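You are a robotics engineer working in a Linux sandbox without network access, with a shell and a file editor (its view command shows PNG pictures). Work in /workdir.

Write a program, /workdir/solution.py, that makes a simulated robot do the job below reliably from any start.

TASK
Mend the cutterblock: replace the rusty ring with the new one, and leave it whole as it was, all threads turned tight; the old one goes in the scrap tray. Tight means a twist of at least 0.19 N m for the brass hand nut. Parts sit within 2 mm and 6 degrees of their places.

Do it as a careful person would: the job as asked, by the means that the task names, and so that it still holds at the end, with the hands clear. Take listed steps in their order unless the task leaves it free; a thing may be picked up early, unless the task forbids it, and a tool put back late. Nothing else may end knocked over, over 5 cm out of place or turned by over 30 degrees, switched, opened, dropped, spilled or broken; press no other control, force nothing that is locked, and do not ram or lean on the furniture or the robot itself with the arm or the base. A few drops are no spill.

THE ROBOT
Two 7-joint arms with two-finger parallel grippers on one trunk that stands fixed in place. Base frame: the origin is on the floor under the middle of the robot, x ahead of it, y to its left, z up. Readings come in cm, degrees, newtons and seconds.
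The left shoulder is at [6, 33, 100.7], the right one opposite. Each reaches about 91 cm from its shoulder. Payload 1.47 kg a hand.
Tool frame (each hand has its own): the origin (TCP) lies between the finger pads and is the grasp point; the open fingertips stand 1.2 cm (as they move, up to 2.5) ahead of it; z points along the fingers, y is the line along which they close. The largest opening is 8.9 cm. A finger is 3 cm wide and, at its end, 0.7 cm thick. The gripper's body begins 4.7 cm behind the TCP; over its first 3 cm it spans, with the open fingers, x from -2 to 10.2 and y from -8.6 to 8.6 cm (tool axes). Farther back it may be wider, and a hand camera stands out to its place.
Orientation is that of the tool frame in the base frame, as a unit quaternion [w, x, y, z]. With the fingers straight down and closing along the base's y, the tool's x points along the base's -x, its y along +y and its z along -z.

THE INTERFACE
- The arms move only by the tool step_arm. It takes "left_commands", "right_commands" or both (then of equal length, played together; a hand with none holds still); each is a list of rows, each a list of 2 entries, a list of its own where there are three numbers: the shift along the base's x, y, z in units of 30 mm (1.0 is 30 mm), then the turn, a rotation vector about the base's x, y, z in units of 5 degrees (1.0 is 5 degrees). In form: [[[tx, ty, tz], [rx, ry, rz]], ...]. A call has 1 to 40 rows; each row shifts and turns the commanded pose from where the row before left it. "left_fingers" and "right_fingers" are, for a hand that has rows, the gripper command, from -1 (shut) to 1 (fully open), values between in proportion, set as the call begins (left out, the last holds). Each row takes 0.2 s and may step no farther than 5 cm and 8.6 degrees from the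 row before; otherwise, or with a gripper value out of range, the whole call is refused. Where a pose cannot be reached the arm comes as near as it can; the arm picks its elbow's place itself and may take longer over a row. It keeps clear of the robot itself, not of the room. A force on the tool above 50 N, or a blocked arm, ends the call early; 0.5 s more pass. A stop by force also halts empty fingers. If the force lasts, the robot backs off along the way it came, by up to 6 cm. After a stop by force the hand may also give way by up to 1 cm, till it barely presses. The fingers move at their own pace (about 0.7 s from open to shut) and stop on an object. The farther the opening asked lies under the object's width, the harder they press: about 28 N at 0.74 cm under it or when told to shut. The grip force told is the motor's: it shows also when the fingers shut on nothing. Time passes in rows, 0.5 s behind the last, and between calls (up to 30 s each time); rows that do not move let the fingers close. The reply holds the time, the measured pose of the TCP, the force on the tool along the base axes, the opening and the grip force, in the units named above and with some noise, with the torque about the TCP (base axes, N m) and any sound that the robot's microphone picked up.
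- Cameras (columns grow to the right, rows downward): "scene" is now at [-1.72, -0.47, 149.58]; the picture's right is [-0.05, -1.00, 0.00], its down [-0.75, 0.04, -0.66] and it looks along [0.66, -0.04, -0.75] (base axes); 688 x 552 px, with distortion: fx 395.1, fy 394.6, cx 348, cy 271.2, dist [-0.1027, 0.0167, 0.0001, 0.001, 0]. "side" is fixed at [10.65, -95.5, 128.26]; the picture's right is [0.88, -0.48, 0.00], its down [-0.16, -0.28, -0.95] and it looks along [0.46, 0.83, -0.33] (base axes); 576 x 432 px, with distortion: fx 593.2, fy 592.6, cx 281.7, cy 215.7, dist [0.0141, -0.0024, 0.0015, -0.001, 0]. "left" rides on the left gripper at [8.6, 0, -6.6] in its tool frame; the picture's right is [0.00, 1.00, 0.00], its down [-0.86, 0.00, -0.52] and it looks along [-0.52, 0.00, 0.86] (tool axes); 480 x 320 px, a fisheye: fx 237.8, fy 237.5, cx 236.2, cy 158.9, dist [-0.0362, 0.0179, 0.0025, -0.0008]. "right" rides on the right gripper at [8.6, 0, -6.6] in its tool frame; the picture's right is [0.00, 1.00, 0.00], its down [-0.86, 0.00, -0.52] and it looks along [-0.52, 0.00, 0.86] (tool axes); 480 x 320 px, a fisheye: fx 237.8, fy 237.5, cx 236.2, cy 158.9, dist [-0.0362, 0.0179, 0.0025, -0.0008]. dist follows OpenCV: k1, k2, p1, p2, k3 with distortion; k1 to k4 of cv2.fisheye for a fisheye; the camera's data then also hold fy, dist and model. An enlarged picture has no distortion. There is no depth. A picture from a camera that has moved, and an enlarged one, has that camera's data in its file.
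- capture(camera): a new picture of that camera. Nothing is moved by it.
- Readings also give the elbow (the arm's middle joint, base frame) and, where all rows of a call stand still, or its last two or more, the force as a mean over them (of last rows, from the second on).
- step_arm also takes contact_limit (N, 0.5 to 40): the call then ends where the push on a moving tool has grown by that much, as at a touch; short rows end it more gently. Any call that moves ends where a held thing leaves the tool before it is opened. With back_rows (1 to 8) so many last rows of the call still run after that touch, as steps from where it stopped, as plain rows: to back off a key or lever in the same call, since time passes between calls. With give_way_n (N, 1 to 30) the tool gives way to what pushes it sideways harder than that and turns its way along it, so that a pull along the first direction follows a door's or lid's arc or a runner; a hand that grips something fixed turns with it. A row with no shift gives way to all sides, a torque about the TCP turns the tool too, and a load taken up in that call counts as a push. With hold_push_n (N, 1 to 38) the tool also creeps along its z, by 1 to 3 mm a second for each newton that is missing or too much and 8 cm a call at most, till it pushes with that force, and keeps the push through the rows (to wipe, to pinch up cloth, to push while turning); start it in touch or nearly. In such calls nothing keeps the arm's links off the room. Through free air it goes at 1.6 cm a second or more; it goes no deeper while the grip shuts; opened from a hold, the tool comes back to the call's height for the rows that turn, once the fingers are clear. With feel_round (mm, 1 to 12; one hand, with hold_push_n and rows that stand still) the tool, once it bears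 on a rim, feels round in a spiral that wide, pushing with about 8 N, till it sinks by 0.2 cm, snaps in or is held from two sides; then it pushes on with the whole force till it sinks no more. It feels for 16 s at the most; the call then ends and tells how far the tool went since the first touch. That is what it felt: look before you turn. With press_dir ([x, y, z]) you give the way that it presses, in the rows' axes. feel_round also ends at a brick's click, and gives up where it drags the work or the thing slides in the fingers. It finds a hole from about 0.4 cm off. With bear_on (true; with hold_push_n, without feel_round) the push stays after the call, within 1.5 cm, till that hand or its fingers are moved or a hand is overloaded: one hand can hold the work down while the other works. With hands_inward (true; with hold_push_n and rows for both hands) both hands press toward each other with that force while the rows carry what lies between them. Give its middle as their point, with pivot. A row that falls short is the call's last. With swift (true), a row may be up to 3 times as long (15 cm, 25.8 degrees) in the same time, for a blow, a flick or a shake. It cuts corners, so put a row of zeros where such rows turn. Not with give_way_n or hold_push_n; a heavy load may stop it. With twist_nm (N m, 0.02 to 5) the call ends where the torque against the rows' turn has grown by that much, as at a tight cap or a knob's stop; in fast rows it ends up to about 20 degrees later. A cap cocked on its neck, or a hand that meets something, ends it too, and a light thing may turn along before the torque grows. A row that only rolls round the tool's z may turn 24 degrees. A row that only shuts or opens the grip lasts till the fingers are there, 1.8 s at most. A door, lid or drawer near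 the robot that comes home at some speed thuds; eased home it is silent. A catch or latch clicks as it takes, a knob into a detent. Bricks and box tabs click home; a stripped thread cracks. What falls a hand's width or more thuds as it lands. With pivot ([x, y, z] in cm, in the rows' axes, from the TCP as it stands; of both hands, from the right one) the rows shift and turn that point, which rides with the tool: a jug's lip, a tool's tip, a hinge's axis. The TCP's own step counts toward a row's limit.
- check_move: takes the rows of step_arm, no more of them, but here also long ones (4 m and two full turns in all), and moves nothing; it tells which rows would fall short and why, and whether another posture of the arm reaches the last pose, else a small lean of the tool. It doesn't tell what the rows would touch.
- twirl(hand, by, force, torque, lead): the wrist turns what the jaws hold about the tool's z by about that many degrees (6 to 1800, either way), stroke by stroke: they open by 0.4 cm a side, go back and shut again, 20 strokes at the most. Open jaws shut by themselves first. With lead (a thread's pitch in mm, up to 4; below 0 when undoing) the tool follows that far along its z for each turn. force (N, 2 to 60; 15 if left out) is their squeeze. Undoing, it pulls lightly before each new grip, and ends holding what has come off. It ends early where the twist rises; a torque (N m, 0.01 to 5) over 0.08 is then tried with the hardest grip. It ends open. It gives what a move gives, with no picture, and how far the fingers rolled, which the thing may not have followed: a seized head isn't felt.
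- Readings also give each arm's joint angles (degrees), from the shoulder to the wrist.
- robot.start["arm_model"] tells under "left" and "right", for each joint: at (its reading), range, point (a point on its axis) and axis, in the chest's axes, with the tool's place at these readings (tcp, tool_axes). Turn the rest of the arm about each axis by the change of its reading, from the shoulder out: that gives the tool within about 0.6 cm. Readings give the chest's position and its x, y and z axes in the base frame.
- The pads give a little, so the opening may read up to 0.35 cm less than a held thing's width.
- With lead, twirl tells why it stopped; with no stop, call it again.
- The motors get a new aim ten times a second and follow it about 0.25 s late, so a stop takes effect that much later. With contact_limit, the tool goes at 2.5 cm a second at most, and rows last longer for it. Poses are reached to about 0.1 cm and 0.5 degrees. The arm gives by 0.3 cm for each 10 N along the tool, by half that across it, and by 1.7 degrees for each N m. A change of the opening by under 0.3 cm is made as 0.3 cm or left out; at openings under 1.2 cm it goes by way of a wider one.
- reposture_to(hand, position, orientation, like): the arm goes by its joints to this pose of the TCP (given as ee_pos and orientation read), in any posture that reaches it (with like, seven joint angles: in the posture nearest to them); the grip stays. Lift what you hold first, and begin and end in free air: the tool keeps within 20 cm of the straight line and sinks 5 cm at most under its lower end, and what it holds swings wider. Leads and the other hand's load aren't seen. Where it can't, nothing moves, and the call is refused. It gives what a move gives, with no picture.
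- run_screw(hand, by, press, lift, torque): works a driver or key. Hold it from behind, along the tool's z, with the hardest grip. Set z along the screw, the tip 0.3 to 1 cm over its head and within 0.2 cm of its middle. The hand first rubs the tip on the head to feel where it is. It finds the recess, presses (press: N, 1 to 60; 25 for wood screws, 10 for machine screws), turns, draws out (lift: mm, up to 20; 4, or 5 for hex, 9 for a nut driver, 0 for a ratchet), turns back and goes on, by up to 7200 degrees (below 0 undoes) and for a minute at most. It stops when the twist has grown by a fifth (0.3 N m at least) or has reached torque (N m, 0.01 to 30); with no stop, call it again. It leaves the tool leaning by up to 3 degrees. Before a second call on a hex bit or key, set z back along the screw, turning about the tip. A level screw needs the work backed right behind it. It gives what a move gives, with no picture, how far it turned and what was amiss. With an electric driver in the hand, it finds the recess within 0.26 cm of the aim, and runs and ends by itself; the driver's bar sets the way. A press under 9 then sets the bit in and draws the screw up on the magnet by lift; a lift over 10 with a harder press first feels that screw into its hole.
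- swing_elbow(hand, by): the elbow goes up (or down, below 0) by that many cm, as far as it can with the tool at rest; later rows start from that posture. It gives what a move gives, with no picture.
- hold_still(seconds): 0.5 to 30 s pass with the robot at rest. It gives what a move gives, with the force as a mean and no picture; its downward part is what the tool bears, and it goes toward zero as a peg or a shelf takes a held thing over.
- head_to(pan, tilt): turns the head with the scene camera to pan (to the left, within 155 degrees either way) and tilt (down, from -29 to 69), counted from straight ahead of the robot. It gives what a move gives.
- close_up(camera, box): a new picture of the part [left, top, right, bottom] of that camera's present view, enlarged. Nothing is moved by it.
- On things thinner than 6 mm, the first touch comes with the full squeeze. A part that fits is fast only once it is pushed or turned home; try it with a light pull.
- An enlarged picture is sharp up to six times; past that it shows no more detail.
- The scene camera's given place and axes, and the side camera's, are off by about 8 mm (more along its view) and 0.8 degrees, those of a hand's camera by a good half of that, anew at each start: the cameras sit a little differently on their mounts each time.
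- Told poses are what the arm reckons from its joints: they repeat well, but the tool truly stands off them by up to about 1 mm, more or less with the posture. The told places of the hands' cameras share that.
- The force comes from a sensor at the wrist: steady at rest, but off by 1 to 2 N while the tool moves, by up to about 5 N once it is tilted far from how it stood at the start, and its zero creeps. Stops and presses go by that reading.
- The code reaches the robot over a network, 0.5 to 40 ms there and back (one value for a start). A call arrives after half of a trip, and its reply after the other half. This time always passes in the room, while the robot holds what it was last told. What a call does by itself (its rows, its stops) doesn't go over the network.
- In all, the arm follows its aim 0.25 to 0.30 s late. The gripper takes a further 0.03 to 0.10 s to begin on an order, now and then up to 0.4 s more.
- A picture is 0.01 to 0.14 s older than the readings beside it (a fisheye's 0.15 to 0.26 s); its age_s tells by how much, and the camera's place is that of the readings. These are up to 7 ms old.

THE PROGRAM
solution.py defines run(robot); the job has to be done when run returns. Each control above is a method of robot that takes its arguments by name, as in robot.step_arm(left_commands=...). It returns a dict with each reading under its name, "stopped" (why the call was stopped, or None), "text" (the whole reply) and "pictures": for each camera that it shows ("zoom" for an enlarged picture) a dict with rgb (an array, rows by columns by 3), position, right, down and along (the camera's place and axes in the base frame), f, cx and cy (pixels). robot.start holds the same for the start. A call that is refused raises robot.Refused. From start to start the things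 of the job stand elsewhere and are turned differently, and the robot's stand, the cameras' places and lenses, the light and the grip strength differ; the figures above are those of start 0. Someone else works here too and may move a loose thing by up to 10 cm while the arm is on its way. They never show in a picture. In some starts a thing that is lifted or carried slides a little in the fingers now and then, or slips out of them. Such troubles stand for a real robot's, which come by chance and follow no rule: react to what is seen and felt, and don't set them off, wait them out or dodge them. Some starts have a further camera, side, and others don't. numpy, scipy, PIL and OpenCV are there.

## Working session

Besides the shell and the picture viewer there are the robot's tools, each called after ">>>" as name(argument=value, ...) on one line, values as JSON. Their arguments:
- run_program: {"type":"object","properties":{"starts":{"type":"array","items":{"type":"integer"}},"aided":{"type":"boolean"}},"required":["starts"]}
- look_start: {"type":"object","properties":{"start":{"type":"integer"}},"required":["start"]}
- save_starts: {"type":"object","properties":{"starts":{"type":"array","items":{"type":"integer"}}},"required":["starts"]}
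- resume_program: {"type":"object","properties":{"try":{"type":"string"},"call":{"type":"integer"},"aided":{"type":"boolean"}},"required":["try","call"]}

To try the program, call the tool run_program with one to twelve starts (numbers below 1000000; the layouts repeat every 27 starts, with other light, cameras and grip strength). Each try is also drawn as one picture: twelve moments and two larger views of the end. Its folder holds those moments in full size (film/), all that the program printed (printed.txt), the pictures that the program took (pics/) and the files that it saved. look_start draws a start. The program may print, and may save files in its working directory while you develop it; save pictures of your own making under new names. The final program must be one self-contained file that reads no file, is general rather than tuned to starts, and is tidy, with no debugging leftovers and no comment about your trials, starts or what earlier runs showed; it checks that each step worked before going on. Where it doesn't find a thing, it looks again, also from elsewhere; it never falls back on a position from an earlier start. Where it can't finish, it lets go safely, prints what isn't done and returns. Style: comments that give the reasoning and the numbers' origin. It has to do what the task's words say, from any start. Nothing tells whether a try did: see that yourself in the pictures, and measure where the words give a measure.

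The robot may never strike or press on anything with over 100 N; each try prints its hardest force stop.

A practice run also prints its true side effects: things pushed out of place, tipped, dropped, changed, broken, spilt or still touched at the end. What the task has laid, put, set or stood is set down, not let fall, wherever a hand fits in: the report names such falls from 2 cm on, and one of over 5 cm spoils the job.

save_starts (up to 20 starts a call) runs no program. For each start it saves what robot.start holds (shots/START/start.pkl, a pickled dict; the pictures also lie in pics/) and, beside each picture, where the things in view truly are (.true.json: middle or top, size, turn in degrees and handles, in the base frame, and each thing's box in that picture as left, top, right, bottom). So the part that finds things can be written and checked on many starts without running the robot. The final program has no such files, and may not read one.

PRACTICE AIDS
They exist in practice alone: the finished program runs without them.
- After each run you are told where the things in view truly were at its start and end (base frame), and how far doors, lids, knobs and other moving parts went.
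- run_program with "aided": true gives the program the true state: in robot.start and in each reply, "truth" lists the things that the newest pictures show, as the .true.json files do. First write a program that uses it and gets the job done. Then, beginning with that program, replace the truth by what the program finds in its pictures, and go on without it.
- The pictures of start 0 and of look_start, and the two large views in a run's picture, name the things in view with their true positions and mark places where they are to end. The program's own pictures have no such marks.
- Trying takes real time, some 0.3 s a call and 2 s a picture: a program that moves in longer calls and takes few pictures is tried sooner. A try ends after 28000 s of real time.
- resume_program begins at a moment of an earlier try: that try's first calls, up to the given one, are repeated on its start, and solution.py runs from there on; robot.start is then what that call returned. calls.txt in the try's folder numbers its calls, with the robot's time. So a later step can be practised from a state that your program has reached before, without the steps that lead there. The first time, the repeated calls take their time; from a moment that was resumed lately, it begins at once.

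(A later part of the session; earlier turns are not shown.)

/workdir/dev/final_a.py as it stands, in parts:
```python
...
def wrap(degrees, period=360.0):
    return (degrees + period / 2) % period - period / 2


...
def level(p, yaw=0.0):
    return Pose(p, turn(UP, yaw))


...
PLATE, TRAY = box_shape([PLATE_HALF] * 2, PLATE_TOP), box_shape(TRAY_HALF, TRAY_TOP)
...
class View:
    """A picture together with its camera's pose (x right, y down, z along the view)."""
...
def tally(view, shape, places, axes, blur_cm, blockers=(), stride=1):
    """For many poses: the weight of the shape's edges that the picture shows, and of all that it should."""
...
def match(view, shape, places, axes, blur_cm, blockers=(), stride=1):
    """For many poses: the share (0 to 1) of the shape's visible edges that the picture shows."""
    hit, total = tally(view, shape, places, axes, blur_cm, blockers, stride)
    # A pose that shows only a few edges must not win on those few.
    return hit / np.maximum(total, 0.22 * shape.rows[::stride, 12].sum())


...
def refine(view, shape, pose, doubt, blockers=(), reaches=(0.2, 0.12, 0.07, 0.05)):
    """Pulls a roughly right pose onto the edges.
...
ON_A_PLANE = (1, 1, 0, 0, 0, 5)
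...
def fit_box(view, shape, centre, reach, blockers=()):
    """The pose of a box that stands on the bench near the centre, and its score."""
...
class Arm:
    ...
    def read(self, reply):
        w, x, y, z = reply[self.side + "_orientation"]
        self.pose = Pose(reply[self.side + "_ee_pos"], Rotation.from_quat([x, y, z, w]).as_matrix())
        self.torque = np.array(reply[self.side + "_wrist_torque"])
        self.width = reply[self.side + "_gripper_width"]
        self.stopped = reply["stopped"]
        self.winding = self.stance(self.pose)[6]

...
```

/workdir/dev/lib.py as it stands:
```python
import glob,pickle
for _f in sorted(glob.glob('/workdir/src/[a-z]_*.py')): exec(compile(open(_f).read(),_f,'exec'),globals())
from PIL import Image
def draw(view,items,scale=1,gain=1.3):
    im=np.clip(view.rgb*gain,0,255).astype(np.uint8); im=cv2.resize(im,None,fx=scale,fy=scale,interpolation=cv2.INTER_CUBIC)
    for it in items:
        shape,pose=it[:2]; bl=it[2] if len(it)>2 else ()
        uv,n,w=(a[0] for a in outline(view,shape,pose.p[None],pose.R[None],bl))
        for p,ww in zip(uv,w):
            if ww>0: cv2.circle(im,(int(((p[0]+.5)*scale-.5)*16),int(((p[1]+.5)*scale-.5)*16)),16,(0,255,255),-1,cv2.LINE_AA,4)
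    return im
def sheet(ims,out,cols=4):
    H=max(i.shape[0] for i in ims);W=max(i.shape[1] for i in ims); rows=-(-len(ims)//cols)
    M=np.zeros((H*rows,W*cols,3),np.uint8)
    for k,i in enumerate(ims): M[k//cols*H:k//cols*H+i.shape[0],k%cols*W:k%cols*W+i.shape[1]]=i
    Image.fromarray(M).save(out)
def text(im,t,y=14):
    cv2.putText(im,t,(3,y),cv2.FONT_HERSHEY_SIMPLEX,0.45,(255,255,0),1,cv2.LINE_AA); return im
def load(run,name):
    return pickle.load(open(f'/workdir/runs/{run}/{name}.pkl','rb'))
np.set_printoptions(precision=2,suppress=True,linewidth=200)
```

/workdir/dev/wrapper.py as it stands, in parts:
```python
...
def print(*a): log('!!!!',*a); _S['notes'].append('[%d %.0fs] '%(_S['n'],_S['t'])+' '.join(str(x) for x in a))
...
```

View /tmp/a.png

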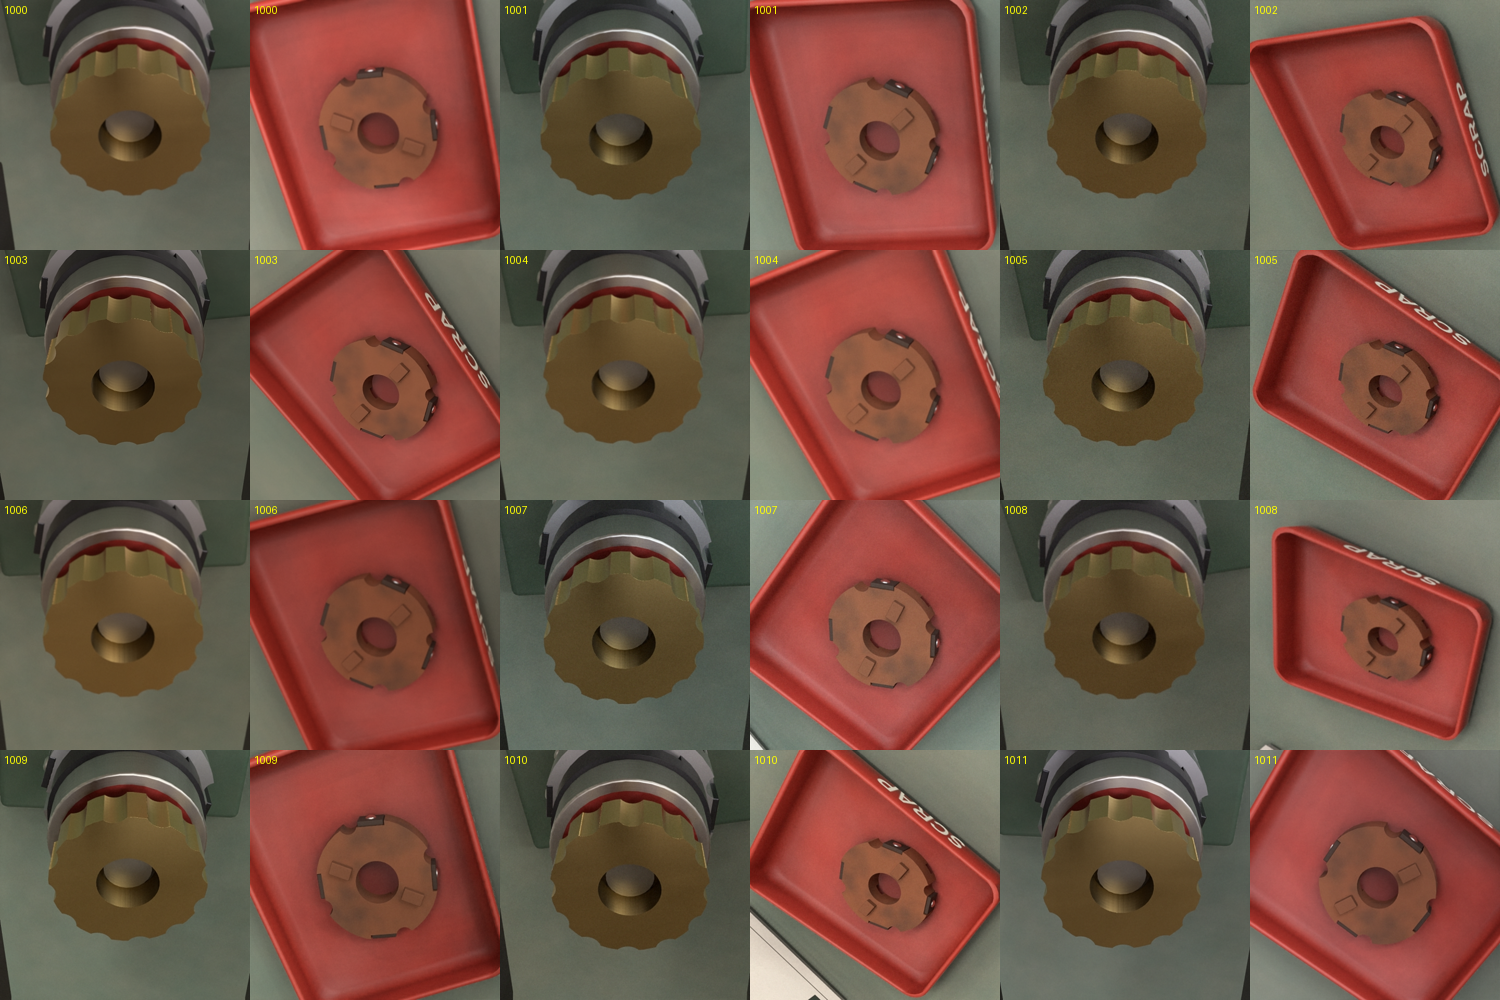

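View /workdir/runs/045_start1010/film.png

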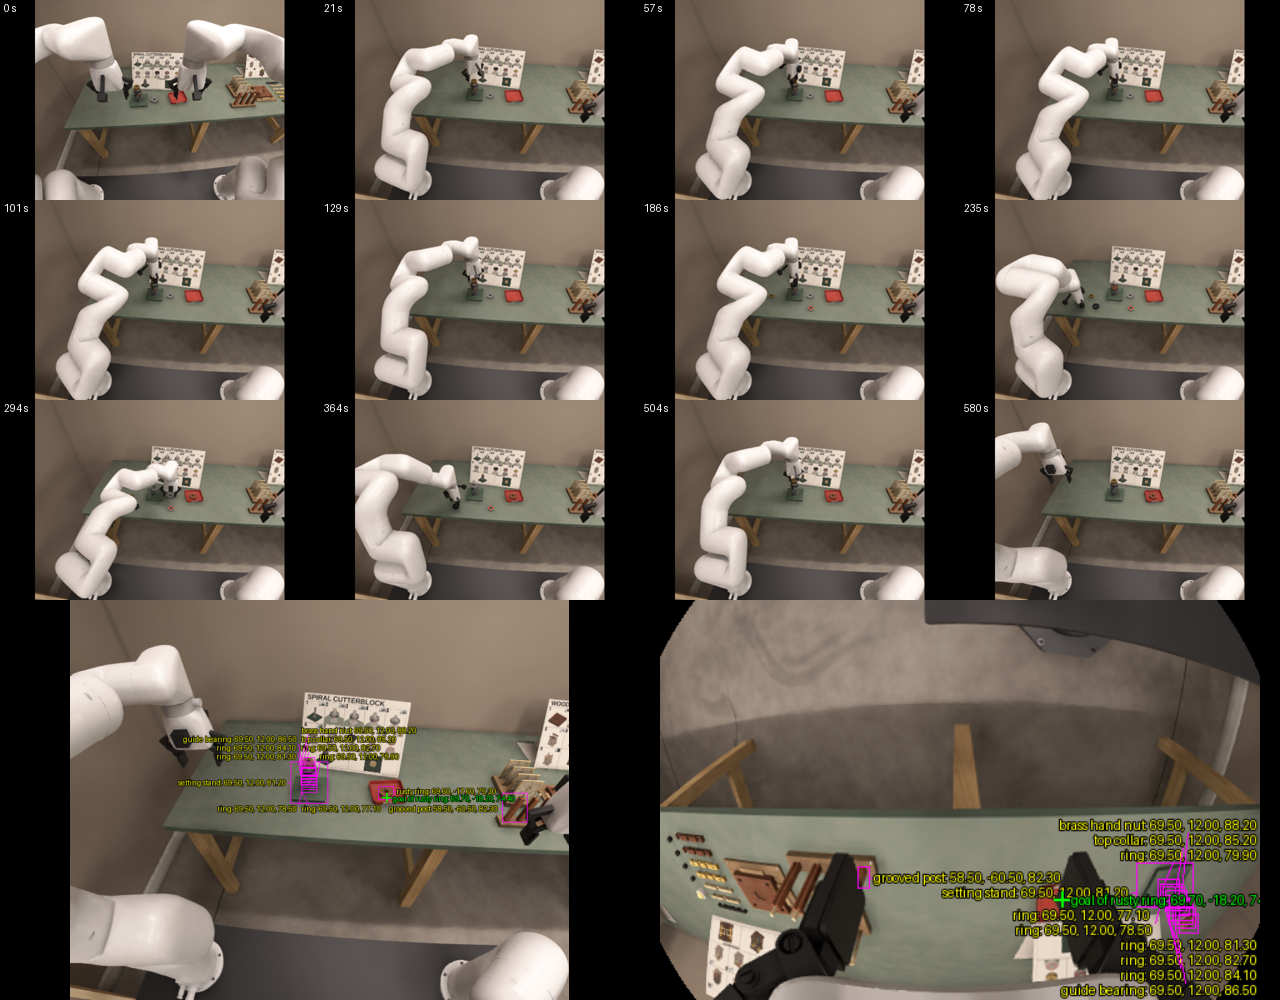

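>>> run_program(starts=[1012,1013,1014,1015,1016,1017,1018,1019,1020,1021,1022,1023])

```text
start 1012: the program ran to its end; ended at 549 s after 344 calls; force stops 0; side effects: none; picture: runs/046_start1012/film.png
truly, at the start (base frame, cm): ring middle [69.5, 17.0, 77.1], turned -70.0 degrees; ring middle [69.5, 17.0, 78.5], turned -50.0 degrees; ring middle [69.5, 17.0, 79.9], turned -30.0 degrees; ring middle [69.5, 17.0, 81.3], turned -10.0 degrees; ring middle [54.5, 5.0, 74.9], turned -166.0 degrees; ring middle [69.5, 17.0, 84.1], turned 30.0 degrees; top collar middle [69.5, 17.0, 85.2], turned 50.0 degrees; guide bearing middle [69.5, 17.0, 86.5], turned -90.0 degrees; brass hand nut middle [69.5, 17.0, 88.1], turned -90.0 degrees; rusty ring middle [69.5, 17.0, 82.7], turned 10.0 degrees; scrap tray top [62.4, -7.6, 74.4], turned -95.0 degrees; scrap tray middle [62.4, -7.6, 75.2], turned -95.0 degrees
truly, at the end (base frame, cm): ring middle [69.5, 17.0, 77.1], turned -71.0 degrees; ring middle [69.5, 17.0, 78.5], turned -51.0 degrees; ring middle [69.5, 17.0, 79.9], turned -31.0 degrees; ring middle [69.5, 17.0, 81.3], turned -11.0 degrees; ring middle [69.5, 17.0, 82.7], turned 8.0 degrees; ring middle [69.5, 17.0, 84.1], turned 28.0 degrees; top collar middle [69.5, 17.0, 85.2], turned 47.0 degrees; guide bearing middle [69.5, 17.0, 86.5], turned -91.0 degrees; brass hand nut middle [69.5, 17.0, 88.2], turned 134.0 degrees; rusty ring middle [61.9, -7.2, 75.3], turned -16.0 degrees; scrap tray top [62.1, -7.5, 74.4], turned -95.0 degrees; setting stand middle [69.5, 17.0, 81.2], turned -90.0 degrees; grooved post middle [58.5, -55.5, 82.3], turned -90.0 degrees; grooved post middle [58.5, -60.5, 82.3], turned 0.0 degrees
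The cutterblock is mended.

start 1013: the program ran to its end; ended at 575 s after 342 calls; force stops 0; side effects: none; picture: runs/046_start1013/film.png
truly, at the start (base frame, cm): ring middle [74.5, 22.0, 77.1], turned -70.0 degrees; ring middle [74.5, 22.0, 78.5], turned -50.0 degrees; ring middle [74.5, 22.0, 79.9], turned -30.0 degrees; ring middle [74.5, 22.0, 81.3], turned -10.0 degrees; ring middle [68.6, 7.6, 74.9], turned 164.0 degrees; ring middle [74.5, 22.0, 84.1], turned 30.0 degrees; top collar middle [74.5, 22.0, 85.2], turned 50.0 degrees; guide bearing middle [74.5, 22.0, 86.5], turned -90.0 degrees; brass hand nut middle [74.5, 22.0, 88.1], turned -90.0 degrees; rusty ring middle [74.5, 22.0, 82.7], turned 10.0 degrees; scrap tray top [74.9, -6.3, 74.4], turned -73.0 degrees
truly, at the end (base frame, cm): ring middle [74.5, 22.0, 77.1], turned -70.0 degrees; ring middle [74.5, 22.0, 78.5], turned -50.0 degrees; ring middle [74.5, 22.0, 79.9], turned -30.0 degrees; ring middle [74.5, 22.0, 81.3], turned -11.0 degrees; ring middle [74.5, 22.0, 82.7], turned -171.0 degrees; ring middle [74.5, 22.0, 84.1], turned 28.0 degrees; top collar middle [74.5, 22.0, 85.2], turned 48.0 degrees; guide bearing middle [74.5, 22.0, 86.5], turned -91.0 degrees; brass hand nut middle [74.5, 22.0, 88.2], turned 131.0 degrees; rusty ring middle [74.6, -6.1, 75.3], turned -9.0 degrees; scrap tray top [74.9, -6.3, 74.4], turned -73.0 degrees; setting stand middle [74.5, 22.0, 81.2], turned -90.0 degrees; grooved post middle [63.5, -50.5, 82.3], turned -90.0 degrees
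The cutterblock is mended.

start 1014: the program ran to its end; ended at 544 s after 344 calls; force stops 0; side effects: none; picture: runs/046_start1014/film.png
truly, at the start (base frame, cm): ring middle [69.5, 17.0, 77.1], turned -70.0 degrees; ring middle [69.5, 17.0, 78.5], turned -50.0 degrees; ring middle [69.5, 17.0, 79.9], turned -30.0 degrees; ring middle [69.5, 17.0, 81.3], turned -10.0 degrees; ring middle [58.8, 2.9, 74.9], turned -135.0 degrees; ring middle [69.5, 17.0, 84.1], turned 30.0 degrees; top collar middle [69.5, 17.0, 85.2], turned 50.0 degrees; guide bearing middle [69.5, 17.0, 86.5], turned -90.0 degrees; brass hand nut middle [69.5, 17.0, 88.1], turned -90.0 degrees; rusty ring middle [69.5, 17.0, 82.7], turned 10.0 degrees; scrap tray top [59.6, -14.9, 74.4], turned -107.0 degrees; scrap tray middle [59.6, -14.9, 75.2], turned -107.0 degrees; setting stand middle [69.5, 17.0, 81.2], turned -90.0 degrees
truly, at the end (base frame, cm): ring middle [69.5, 17.0, 77.1], turned -70.0 degrees; ring middle [69.5, 17.0, 78.5], turned -50.0 degrees; ring middle [69.5, 17.0, 79.9], turned -30.0 degrees; ring middle [69.5, 17.0, 81.3], turned -10.0 degrees; ring middle [69.5, 17.0, 82.7], turned -170.0 degrees; ring middle [69.5, 17.0, 84.1], turned 30.0 degrees; top collar middle [69.5, 17.0, 85.2], turned 49.0 degrees; guide bearing middle [69.5, 17.0, 86.5], turned -90.0 degrees; brass hand nut middle [69.5, 17.0, 88.2], turned 145.0 degrees; rusty ring middle [59.3, -14.6, 75.3], turned -21.0 degrees; scrap tray top [59.6, -14.9, 74.4], turned -107.0 degrees; setting stand middle [69.5, 17.0, 81.2], turned -90.0 degrees; grooved post middle [58.5, -55.5, 82.3], turned -90.0 degrees; grooved post middle [58.5, -60.5, 82.3], turned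 0.0 degrees
The cutterblock is mended.

start 1015: the program ran to its end; ended at 647 s after 415 calls; force stops 0; side effects: none; picture: runs/046_start1015/film.png
truly, at the start (base frame, cm): ring middle [69.5, 7.0, 77.1], turned -70.0 degrees; ring middle [69.5, 7.0, 78.5], turned -50.0 degrees; ring middle [69.5, 7.0, 79.9], turned -30.0 degrees; ring middle [69.5, 7.0, 81.3], turned -10.0 degrees; ring middle [75.8, -6.1, 74.9], turned 172.0 degrees; ring middle [69.5, 7.0, 84.1], turned 30.0 degrees; top collar middle [69.5, 7.0, 85.2], turned 50.0 degrees; guide bearing middle [69.5, 7.0, 86.5], turned -90.0 degrees; brass hand nut middle [69.5, 7.0, 88.1], turned -90.0 degrees; rusty ring middle [69.5, 7.0, 82.7], turned 10.0 degrees; scrap tray top [60.5, -12.7, 74.4], turned -165.0 degrees; scrap tray middle [60.5, -12.7, 75.2], turned -165.0 degrees
truly, at the end (base frame, cm): ring middle [69.5, 7.0, 77.1], turned -69.0 degrees; ring middle [69.5, 7.0, 78.5], turned -49.0 degrees; ring middle [69.5, 7.0, 79.9], turned -28.0 degrees; ring middle [69.5, 7.0, 81.3], turned -7.0 degrees; ring middle [69.5, 7.0, 82.7], turned -168.0 degrees; ring middle [69.5, 7.0, 84.1], turned 31.0 degrees; top collar middle [69.5, 7.0, 85.2], turned 51.0 degrees; guide bearing middle [69.5, 7.0, 86.5], turned -92.0 degrees; brass hand nut middle [69.5, 7.0, 88.2], turned 62.0 degrees; rusty ring middle [60.5, -12.4, 75.3], turned -36.0 degrees; scrap tray top [60.5, -12.7, 74.4], turned -165.0 degrees
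Trying again: the collar slipped out of the fingers
Trying again: the new ring slipped out of the fingers
Trying again: the collar slipped out of the fingers
The cutterblock is mended.

start 1016: the program ran to its end; ended at 553 s after 346 calls; force stops 0; side effects: none; picture: runs/046_start1016/film.png
truly, at the start (base frame, cm): ring middle [74.5, 22.0, 77.1], turned -70.0 degrees; ring middle [74.5, 22.0, 78.5], turned -50.0 degrees; ring middle [74.5, 22.0, 79.9], turned -30.0 degrees; ring middle [74.5, 22.0, 81.3], turned -10.0 degrees; ring middle [61.6, 11.4, 74.9], turned 136.0 degrees; ring middle [74.5, 22.0, 84.1], turned 30.0 degrees; top collar middle [74.5, 22.0, 85.2], turned 50.0 degrees; guide bearing middle [74.5, 22.0, 86.5], turned -90.0 degrees; brass hand nut middle [74.5, 22.0, 88.1], turned -90.0 degrees; rusty ring middle [74.5, 22.0, 82.7], turned 10.0 degrees; scrap tray top [73.2, -3.0, 74.4], turned -78.0 degrees
truly, at the end (base frame, cm): ring middle [74.5, 22.0, 77.1], turned -70.0 degrees; ring middle [74.5, 22.0, 78.5], turned -50.0 degrees; ring middle [74.5, 22.0, 79.9], turned -30.0 degrees; ring middle [74.5, 22.0, 81.3], turned -10.0 degrees; ring middle [74.5, 22.0, 82.7], turned -171.0 degrees; ring middle [74.5, 22.0, 84.1], turned 28.0 degrees; top collar middle [74.5, 22.0, 85.2], turned 49.0 degrees; guide bearing middle [74.5, 22.0, 86.5], turned -90.0 degrees; brass hand nut middle [74.5, 22.0, 88.2], turned 58.0 degrees; rusty ring middle [73.1, -2.4, 75.3], turned -9.0 degrees; scrap tray top [73.2, -3.0, 74.4], turned -78.0 degrees; setting stand middle [74.5, 22.0, 81.2], turned -90.0 degrees; grooved post middle [63.5, -50.5, 82.3], turned -90.0 degrees
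The cutterblock is mended.

start 1017: the program ran to its end; ended at 550 s after 346 calls; force stops 0; side effects: none; picture: runs/046_start1017/film.png
truly, at the start (base frame, cm): ring middle [69.5, 27.0, 77.1], turned -70.0 degrees; ring middle [69.5, 27.0, 78.5], turned -50.0 degrees; ring middle [69.5, 27.0, 79.9], turned -30.0 degrees; ring middle [69.5, 27.0, 81.3], turned -10.0 degrees; ring middle [67.1, 13.4, 74.9], turned -141.0 degrees; ring middle [69.5, 27.0, 84.1], turned 30.0 degrees; top collar middle [69.5, 27.0, 85.2], turned 50.0 degrees; guide bearing middle [69.5, 27.0, 86.5], turned -90.0 degrees; brass hand nut middle [69.5, 27.0, 88.1], turned -90.0 degrees; rusty ring middle [69.5, 27.0, 82.7], turned 10.0 degrees; scrap tray top [58.4, -0.1, 74.4], turned -107.0 degrees; scrap tray middle [58.4, -0.1, 75.2], turned -107.0 degrees
truly, at the end (base frame, cm): ring middle [69.5, 27.0, 77.1], turned -70.0 degrees; ring middle [69.5, 27.0, 78.5], turned -50.0 degrees; ring middle [69.5, 27.0, 79.9], turned -31.0 degrees; ring middle [69.5, 27.0, 81.3], turned -11.0 degrees; ring middle [69.5, 27.0, 82.7], turned -170.0 degrees; ring middle [69.5, 27.0, 84.1], turned 30.0 degrees; top collar middle [69.5, 27.0, 85.2], turned 51.0 degrees; guide bearing middle [69.5, 27.0, 86.5], turned -91.0 degrees; brass hand nut middle [69.5, 27.0, 88.2], turned 43.0 degrees; rusty ring middle [58.4, 0.3, 75.3], turned -27.0 degrees; scrap tray top [58.4, -0.1, 74.4], turned -107.0 degrees; setting stand middle [69.5, 27.0, 81.2], turned -90.0 degrees; grooved post middle [58.5, -45.5, 82.3], turned -90.0 degrees; grooved post middle [58.5, -50.5, 82.3], turned 0.0 degrees; grooved post middle [58.5, -55.5, 82.3], turned 90.0 degrees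; grooved post middle [58.5, -60.5, 82.3], turned -180.0 degrees
The cutterblock is mended.

start 1018: the program ran to its end; ended at 578 s after 354 calls; force stops 0; side effects: none; picture: runs/046_start1018/film.png
truly, at the start (base frame, cm): ring middle [69.5, 7.0, 77.1], turned -70.0 degrees; ring middle [69.5, 7.0, 78.5], turned -50.0 degrees; ring middle [69.5, 7.0, 79.9], turned -30.0 degrees; ring middle [69.5, 7.0, 81.3], turned -10.0 degrees; ring middle [59.9, -7.8, 74.9], turned -142.0 degrees; ring middle [69.5, 7.0, 84.1], turned 30.0 degrees; top collar middle [69.5, 7.0, 85.2], turned 50.0 degrees; guide bearing middle [69.5, 7.0, 86.5], turned -90.0 degrees; brass hand nut middle [69.5, 7.0, 88.1], turned -90.0 degrees; rusty ring middle [69.5, 7.0, 82.7], turned 10.0 degrees; scrap tray top [68.1, -24.5, 74.4], turned -112.0 degrees
truly, at the end (base frame, cm): ring middle [69.5, 7.0, 77.1], turned -70.0 degrees; ring middle [69.5, 7.0, 78.5], turned -50.0 degrees; ring middle [69.5, 7.0, 79.9], turned -30.0 degrees; ring middle [69.5, 7.0, 81.3], turned -10.0 degrees; ring middle [69.5, 7.0, 82.7], turned -170.0 degrees; ring middle [69.5, 7.0, 84.1], turned -150.0 degrees; top collar middle [69.5, 7.0, 85.2], turned 49.0 degrees; guide bearing middle [69.5, 7.0, 86.5], turned -91.0 degrees; brass hand nut middle [69.5, 7.0, 88.2], turned 33.0 degrees; rusty ring middle [68.0, -23.8, 75.3], turned -37.0 degrees; scrap tray top [68.1, -24.5, 74.4], turned -112.0 degrees
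The cutterblock is mended.

start 1019: the program ran to its end; ended at 615 s after 392 calls; force stops 0; side effects: none; picture: runs/046_start1019/film.png
truly, at the start (base frame, cm): ring middle [69.5, 17.0, 77.1], turned -70.0 degrees; ring middle [69.5, 17.0, 78.5], turned -50.0 degrees; ring middle [69.5, 17.0, 79.9], turned -30.0 degrees; ring middle [69.5, 17.0, 81.3], turned -10.0 degrees; ring middle [75.9, 0.3, 74.9], turned 77.0 degrees; ring middle [69.5, 17.0, 84.1], turned 30.0 degrees; top collar middle [69.5, 17.0, 85.2], turned 50.0 degrees; guide bearing middle [69.5, 17.0, 86.5], turned -90.0 degrees; brass hand nut middle [69.5, 17.0, 88.1], turned -90.0 degrees; rusty ring middle [69.5, 17.0, 82.7], turned 10.0 degrees; scrap tray top [59.6, -10.6, 74.4], turned -77.0 degrees; scrap tray middle [59.6, -10.6, 75.2], turned -77.0 degrees
truly, at the end (base frame, cm): ring middle [69.5, 17.0, 77.1], turned -70.0 degrees; ring middle [69.5, 17.0, 78.5], turned -50.0 degrees; ring middle [69.5, 17.0, 79.9], turned -30.0 degrees; ring middle [69.5, 17.0, 81.3], turned -11.0 degrees; ring middle [69.5, 17.0, 82.7], turned 10.0 degrees; ring middle [69.5, 17.0, 84.1], turned 29.0 degrees; top collar middle [69.5, 17.0, 85.2], turned 49.0 degrees; guide bearing middle [69.5, 17.0, 86.5], turned -90.0 degrees; brass hand nut middle [69.5, 17.0, 88.2], turned 144.0 degrees; rusty ring middle [59.9, -10.3, 75.3], turned -49.0 degrees; scrap tray top [59.6, -10.6, 74.4], turned -77.0 degrees; setting stand middle [69.5, 17.0, 81.2], turned -90.0 degrees; grooved post middle [58.5, -55.5, 82.3], turned -90.0 degrees; grooved post middle [58.5, -60.5, 82.3], turned 0.0 degrees
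Trying again: the rusty ring slipped out of the fingers
Trying again: the scrap tray wasn't where it had been
The cutterblock is mended.

start 1020: the program ran to its end; ended at 610 s after 366 calls; force stops 0; side effects: none; picture: runs/046_start1020/film.png
truly, at the start (base frame, cm): ring middle [69.5, 22.0, 77.1], turned -70.0 degrees; ring middle [69.5, 22.0, 78.5], turned -50.0 degrees; ring middle [69.5, 22.0, 79.9], turned -30.0 degrees; ring middle [69.5, 22.0, 81.3], turned -10.0 degrees; ring middle [55.7, -1.5, 74.9], turned -89.0 degrees; ring middle [69.5, 22.0, 84.1], turned 30.0 degrees; top collar middle [69.5, 22.0, 85.2], turned 50.0 degrees; guide bearing middle [69.5, 22.0, 86.5], turned -90.0 degrees; brass hand nut middle [69.5, 22.0, 88.1], turned -90.0 degrees; rusty ring middle [69.5, 22.0, 82.7], turned 10.0 degrees; scrap tray top [69.2, 0.2, 74.4], turned -17.0 degrees; setting stand middle [69.5, 22.0, 81.2], turned -90.0 degrees
truly, at the end (base frame, cm): ring middle [69.5, 22.0, 77.1], turned -71.0 degrees; ring middle [69.5, 22.0, 78.5], turned -51.0 degrees; ring middle [69.5, 22.0, 79.9], turned -31.0 degrees; ring middle [69.5, 22.0, 81.3], turned -11.0 degrees; ring middle [69.5, 22.0, 82.7], turned -171.0 degrees; ring middle [69.5, 22.0, 84.1], turned 28.0 degrees; top collar middle [69.5, 22.0, 85.2], turned 47.0 degrees; guide bearing middle [69.5, 22.0, 86.5], turned -94.0 degrees; brass hand nut middle [69.5, 22.0, 88.2], turned 148.0 degrees; rusty ring middle [69.1, 0.4, 75.3], turned 23.0 degrees; scrap tray top [69.2, 0.2, 74.4], turned -17.0 degrees; setting stand middle [69.5, 22.0, 81.2], turned -90.0 degrees; grooved post middle [58.5, -50.5, 82.3], turned -90.0 degrees; grooved post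 middle [58.5, -55.5, 82.3], turned 0.0 degrees; grooved post middle [58.5, -60.5, 82.3], turned 90.0 degrees
The cutterblock is mended.

start 1021: the program ran to its end; ended at 577 s after 364 calls; force stops 0; side effects: none; picture: runs/046_start1021/film.png
truly, at the start (base frame, cm): ring middle [69.5, 22.0, 77.1], turned -70.0 degrees; ring middle [69.5, 22.0, 78.5], turned -50.0 degrees; ring middle [69.5, 22.0, 79.9], turned -30.0 degrees; ring middle [69.5, 22.0, 81.3], turned -10.0 degrees; ring middle [69.8, 6.3, 74.9], turned 73.0 degrees; ring middle [69.5, 22.0, 84.1], turned 30.0 degrees; top collar middle [69.5, 22.0, 85.2], turned 50.0 degrees; guide bearing middle [69.5, 22.0, 86.5], turned -90.0 degrees; brass hand nut middle [69.5, 22.0, 88.1], turned -90.0 degrees; rusty ring middle [69.5, 22.0, 82.7], turned 10.0 degrees; scrap tray top [57.9, -5.4, 74.4], turned -101.0 degrees; scrap tray middle [57.9, -5.4, 75.2], turned -101.0 degrees; setting stand middle [69.5, 22.0, 81.2], turned -90.0 degrees
truly, at the end (base frame, cm): ring middle [69.5, 22.0, 77.1], turned -70.0 degrees; ring middle [69.5, 22.0, 78.5], turned -50.0 degrees; ring middle [69.5, 22.0, 79.9], turned -30.0 degrees; ring middle [69.5, 22.0, 81.3], turned -10.0 degrees; ring middle [69.5, 22.0, 82.7], turned 10.0 degrees; ring middle [69.5, 22.0, 84.1], turned 29.0 degrees; top collar middle [69.5, 22.0, 85.2], turned 49.0 degrees; guide bearing middle [69.5, 22.0, 86.5], turned -91.0 degrees; brass hand nut middle [69.5, 22.0, 88.2], turned 54.0 degrees; rusty ring middle [57.8, -5.1, 75.3], turned -59.0 degrees; scrap tray top [57.9, -5.4, 74.4], turned -101.0 degrees; setting stand middle [69.5, 22.0, 81.2], turned -90.0 degrees; grooved post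 middle [58.5, -50.5, 82.3], turned -90.0 degrees; grooved post middle [58.5, -55.5, 82.3], turned 0.0 degrees; grooved post middle [58.5, -60.5, 82.3], turned 90.0 degrees
Trying again: the ring slipped out of the fingers
The cutterblock is mended.

start 1022: the program ran to its end; ended at 644 s after 401 calls; force stops 0; side effects: none; picture: runs/046_start1022/film.png
truly, at the start (base frame, cm): ring middle [69.5, 22.0, 77.1], turned -70.0 degrees; ring middle [69.5, 22.0, 78.5], turned -50.0 degrees; ring middle [69.5, 22.0, 79.9], turned -30.0 degrees; ring middle [69.5, 22.0, 81.3], turned -10.0 degrees; ring middle [56.0, 8.5, 74.9], turned 3.0 degrees; ring middle [69.5, 22.0, 84.1], turned 30.0 degrees; top collar middle [69.5, 22.0, 85.2], turned 50.0 degrees; guide bearing middle [69.5, 22.0, 86.5], turned -90.0 degrees; brass hand nut middle [69.5, 22.0, 88.1], turned -90.0 degrees; rusty ring middle [69.5, 22.0, 82.7], turned 10.0 degrees; scrap tray top [70.5, 2.1, 74.4], turned -134.0 degrees; setting stand middle [69.5, 22.0, 81.2], turned -90.0 degrees; scrap tray middle [70.5, 2.1, 75.2], turned -134.0 degrees
truly, at the end (base frame, cm): ring middle [69.5, 22.0, 77.1], turned -69.0 degrees; ring middle [69.5, 22.0, 78.5], turned -49.0 degrees; ring middle [69.5, 22.0, 79.9], turned -28.0 degrees; ring middle [69.5, 22.0, 81.3], turned -8.0 degrees; ring middle [69.5, 22.0, 82.7], turned 12.0 degrees; ring middle [69.5, 22.0, 84.1], turned 31.0 degrees; top collar middle [69.5, 22.0, 85.2], turned 50.0 degrees; guide bearing middle [69.5, 22.0, 86.5], turned -91.0 degrees; brass hand nut middle [69.5, 22.0, 88.2], turned -2.0 degrees; rusty ring middle [70.4, 2.5, 75.3], turned -20.0 degrees; scrap tray top [70.5, 2.1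, 74.4], turned -134.0 degrees; setting stand middle [69.5, 22.0, 81.2], turned -90.0 degrees; grooved post middle [58.5, -50.5, 82.3], turned -90.0 degrees; grooved post middle [58.5, -55.5, 82.3], turned 0.0 degrees; grooved post middle [58.5, -60.5, 82.3], turned 90.0 degrees
Trying again: the rusty ring slipped out of the fingers
Trying again: the rusty ring can't be laid in the tray with this grip
The cutterblock is mended.

start 1023: the program ran to its end; ended at 552 s after 343 calls; force stops 0; side effects: none; picture: runs/046_start1023/film.png
truly, at the start (base frame, cm): ring middle [69.5, 12.0, 77.1], turned -70.0 degrees; ring middle [69.5, 12.0, 78.5], turned -50.0 degrees; ring middle [69.5, 12.0, 79.9], turned -30.0 degrees; ring middle [69.5, 12.0, 81.3], turned -10.0 degrees; ring middle [63.1, -3.1, 74.9], turned -116.0 degrees; ring middle [69.5, 12.0, 84.1], turned 30.0 degrees; top collar middle [69.5, 12.0, 85.2], turned 50.0 degrees; guide bearing middle [69.5, 12.0, 86.5], turned -90.0 degrees; brass hand nut middle [69.5, 12.0, 88.1], turned -90.0 degrees; rusty ring middle [69.5, 12.0, 82.7], turned 10.0 degrees; scrap tray top [66.4, -18.2, 74.4], turned -96.0 degrees
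truly, at the end (base frame, cm): ring middle [69.5, 12.0, 77.1], turned -71.0 degrees; ring middle [69.5, 12.0, 78.5], turned -50.0 degrees; ring middle [69.5, 12.0, 79.9], turned -29.0 degrees; ring middle [69.5, 12.0, 81.3], turned -9.0 degrees; ring middle [69.5, 12.0, 82.7], turned -170.0 degrees; ring middle [69.5, 12.0, 84.1], turned 29.0 degrees; top collar middle [69.5, 12.0, 85.2], turned 49.0 degrees; guide bearing middle [69.5, 12.0, 86.5], turned -89.0 degrees; brass hand nut middle [69.5, 12.0, 88.2], turned 131.0 degrees; rusty ring middle [66.2, -18.0, 75.3], turned -20.0 degrees; scrap tray top [66.4, -18.2, 74.4], turned -96.0 degrees; grooved post middle [58.5, -60.5, 82.3], turned -90.0 degrees; setting stand middle [69.5, 12.0, 81.2], turned -90.0 degrees
The cutterblock is mended.
```

```bash
cd /workdir && python3 - <<'E'
import glob,os,re
from PIL import Image, ImageDraw
for s,out in ((1019,'/tmp/a.png'),(1022,'/tmp/b.png')):
    calls=[l.split() for l in open(f'/workdir/runs/046_start{s}/calls.txt') if re.match(r'\d+ ',l)]
    pc=[(int(c[0]),float(c[1])) for c in calls if c[-1] in('capture','close_up')]
    fs=sorted((f for f in glob.glob(f'/workdir/runs/046_start{s}/pics/*.png') if not os.path.basename(f).startswith('000_')),key=lambda f:int(os.path.basename(f).split('_')[0]))
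    fs=fs[len(fs)-len(pc):]
    ims=[]
    for f,(n,t) in zip(fs,pc):
        if 225<t<375:
            im=Image.open(f).convert('RGB'); im.thumbnail((266,220)); ImageDraw.Draw(im).text((4,4),f'{s} #{n} {t:.0f}s',fill=(255,255,0)); ims.append(im)
    M=Image.new('RGB',(266*6,220*((len(ims)+5)//6)))
    for k,im in enumerate(ims): M.paste(im,(k%6*266,k//6*220))
    M.save(out)
E
```

```text
(no output)
```

View /tmp/a.png

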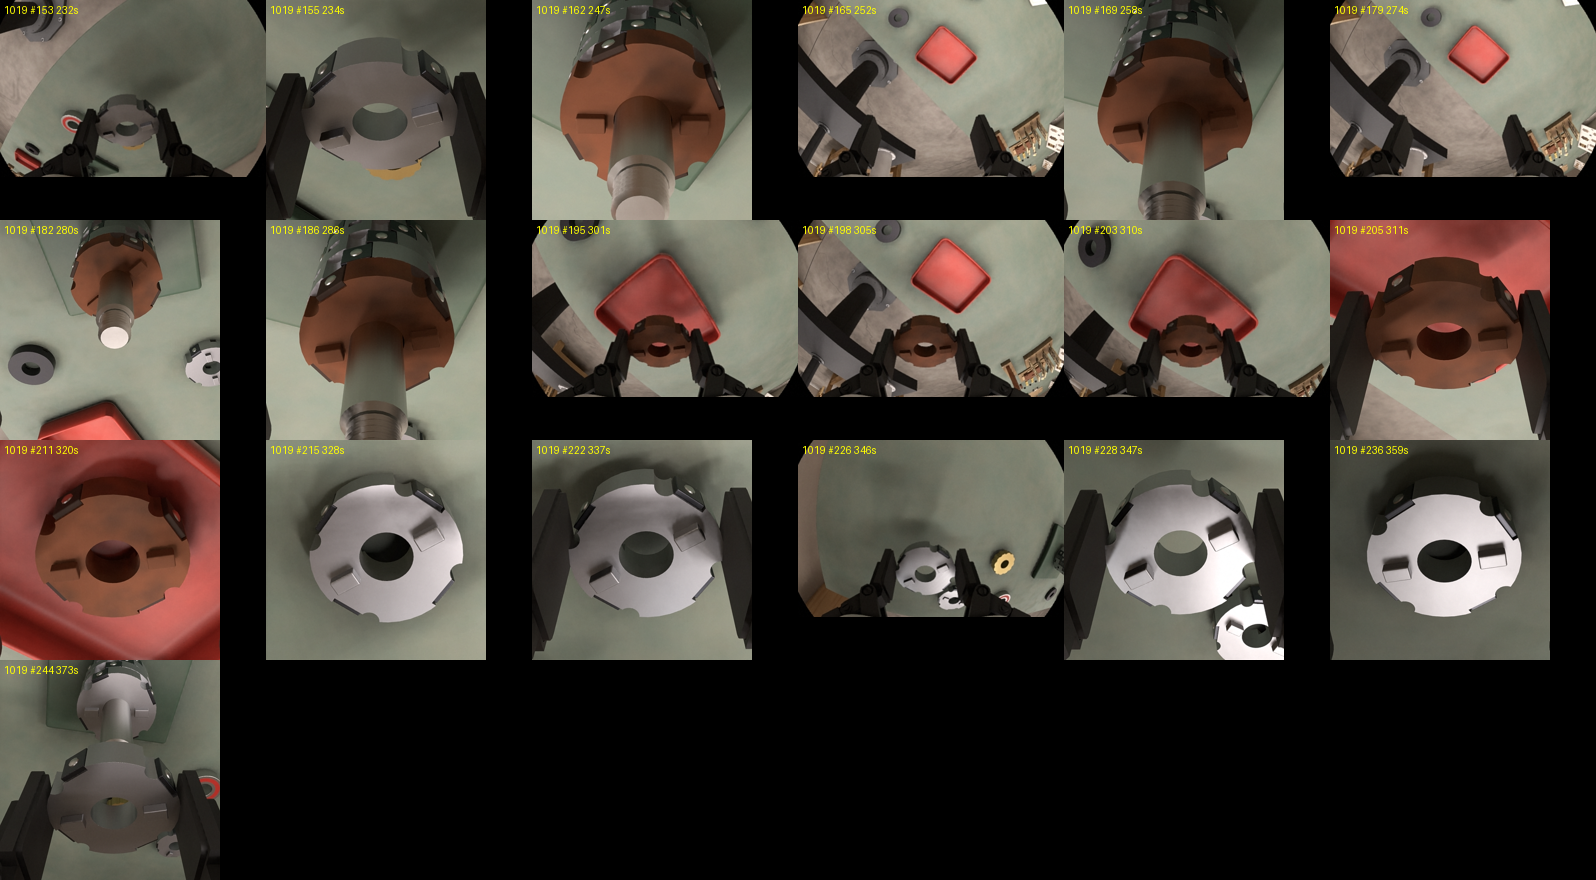

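View /tmp/b.png

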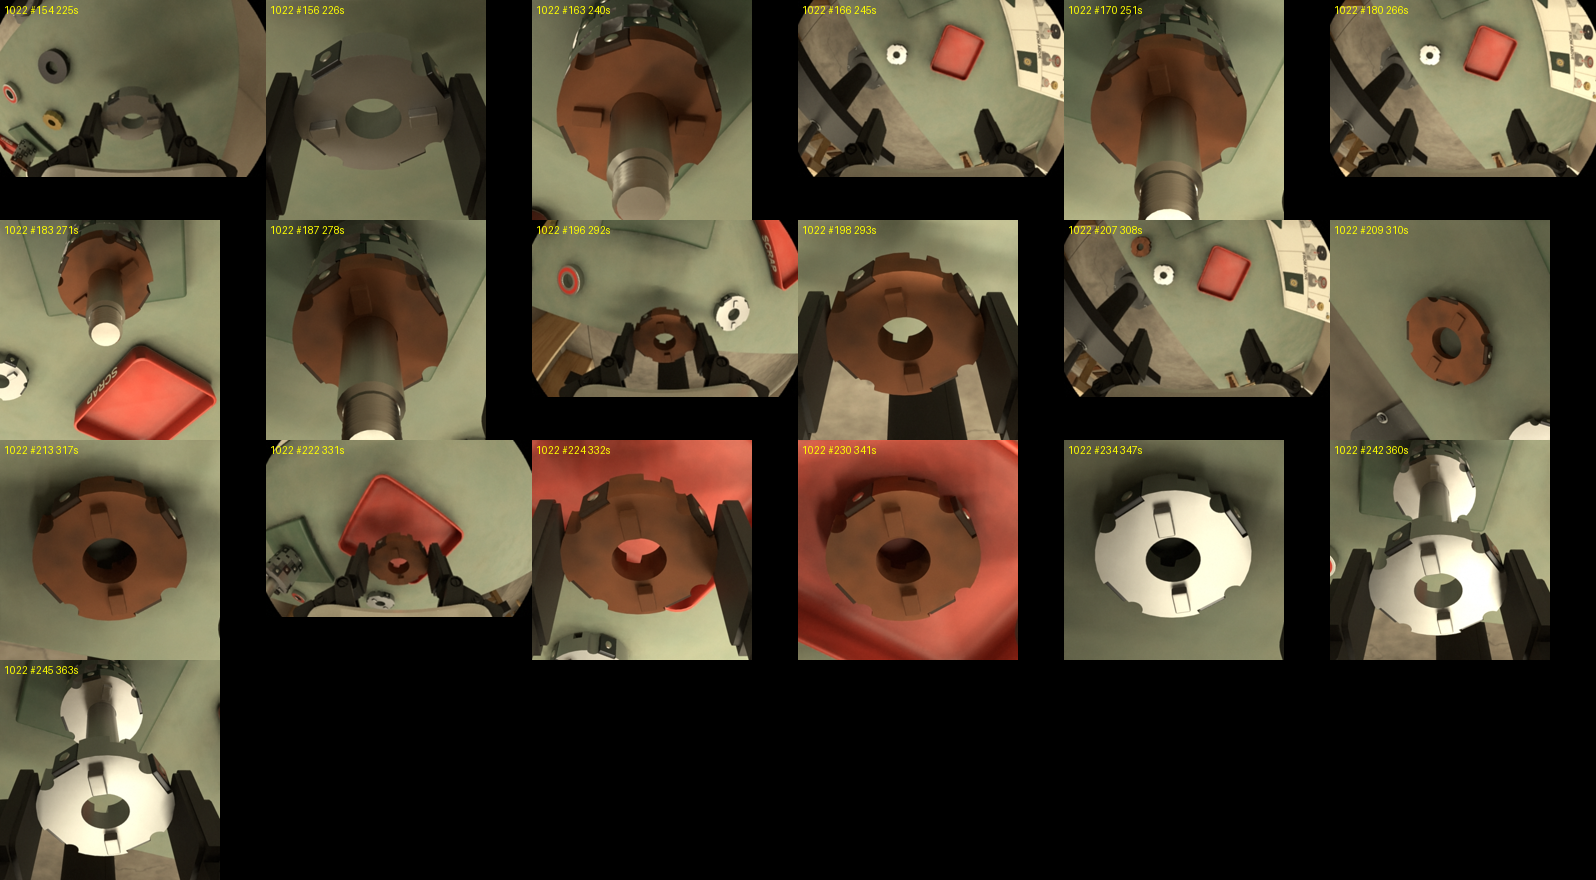

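```bash
cd /workdir && grep -l "tray wasn't where" runs/*/log.txt runs/*/printed.txt 2>/dev/null; ls runs/046_start1019/pics | sed -n 1,12p; cat runs/046_start1019/pics/$(ls runs/046_start1019/pics | grep left.json | sed -n 3p); echo; ls runs/046_start1019; grep -n "" runs/046_start1019/calls.txt | sed -n 1,3p
```

```text
runs/046_start1019/printed.txt
000_left.json
000_left.png
000_right.json
000_right.png
000_scene.json
000_scene.png
000_side.json
000_side.png
006_scene.json
006_scene.png
010_left.json
010_left.png
{"position": [61.33, -0.21, 107.69], "right": [0.7801, -0.6256, 0.0021], "down": [-0.5372, -0.6681, 0.515], "along": [-0.3208, -0.4028, -0.8572], "f": 237.8, "cx": 236.2, "cy": 158.9, "fy": 237.5, "dist": [-0.0362, 0.0179, 0.0025, -0.0008], "model": "fisheye", "age_s": 0.257}
calls.txt
film
film.png
pics
printed.txt
solution.py
1:1 2.6 s step_arm
2:2 6.1 s reposture_to
3:3 7.9 s step_arm
```

```bash
cd /workdir && cat > /tmp/traychk.py <<'E'
exec(open('/workdir/dev/lib.py').read())
import json
def view(n):
    f=f'/workdir/runs/046_start1019/pics/{n:03d}_left'
    return View(dict(json.load(open(f+'.json')),rgb=np.array(Image.open(f+'.png').convert('RGB'))))
import os; print([f for f in sorted(os.listdir('/workdir/runs/046_start1019/pics')) if f.endswith('left.png')])
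true=level([59.6,-10.6,74.0],-77)
ims=[]
for a,b in ((179,195),(198,203),(165,195)):
    va,vb=view(a),view(b)
    pose,q=fit_box(va,TRAY,true.p,2.4); print('wide',a,pose.p-true.p,round(wrap(pose.yaw-true.yaw,180),1),round(q,2))
    ims.append(draw(va,[(TRAY,pose)],1,1))
    for reaches in ((0.4,0.2),(0.8,0.4,0.2)):
        t=refine(vb,TRAY,pose,ON_A_PLANE,(),reaches)
        for blur in (0.05,0.1):
            h,tot=tally(vb,TRAY,t.p[None],t.R[None],blur); print('   hover',b,reaches,t.p-true.p,round(wrap(t.yaw-true.yaw,180),1),'blur',blur,'share %.2f'%(h[0]/tot[0]))
    ims.append(draw(vb,[(TRAY,t)],1,1))
sheet(ims[:4],'/tmp/a.png',2)
E
python3 /tmp/traychk.py
```

```text
['000_left.png', '010_left.png', '032_left.png', '035_left.png', '116_left.png', '138_left.png', '159_left.png', '184_left.png', '197_left.png', '213_left.png', '230_left.png', '234_left.png', '239_left.png', '264_left.png', '437_left.png']Traceback (most recent call last):
  File "/tmp/traychk.py", line 10, in <module>
    va,vb=view(a),view(b)
          ~~~~^^^
  File "/tmp/traychk.py", line 5, in view
    return View(dict(json.load(open(f+'.json')),rgb=np.array(Image.open(f+'.png').convert('RGB'))))
                               ~~~~^^^^^^^^^^^
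FileNotFoundError: [Errno 2] No such file or directory: '/workdir/runs/046_start1019/pics/179_left.json'
```

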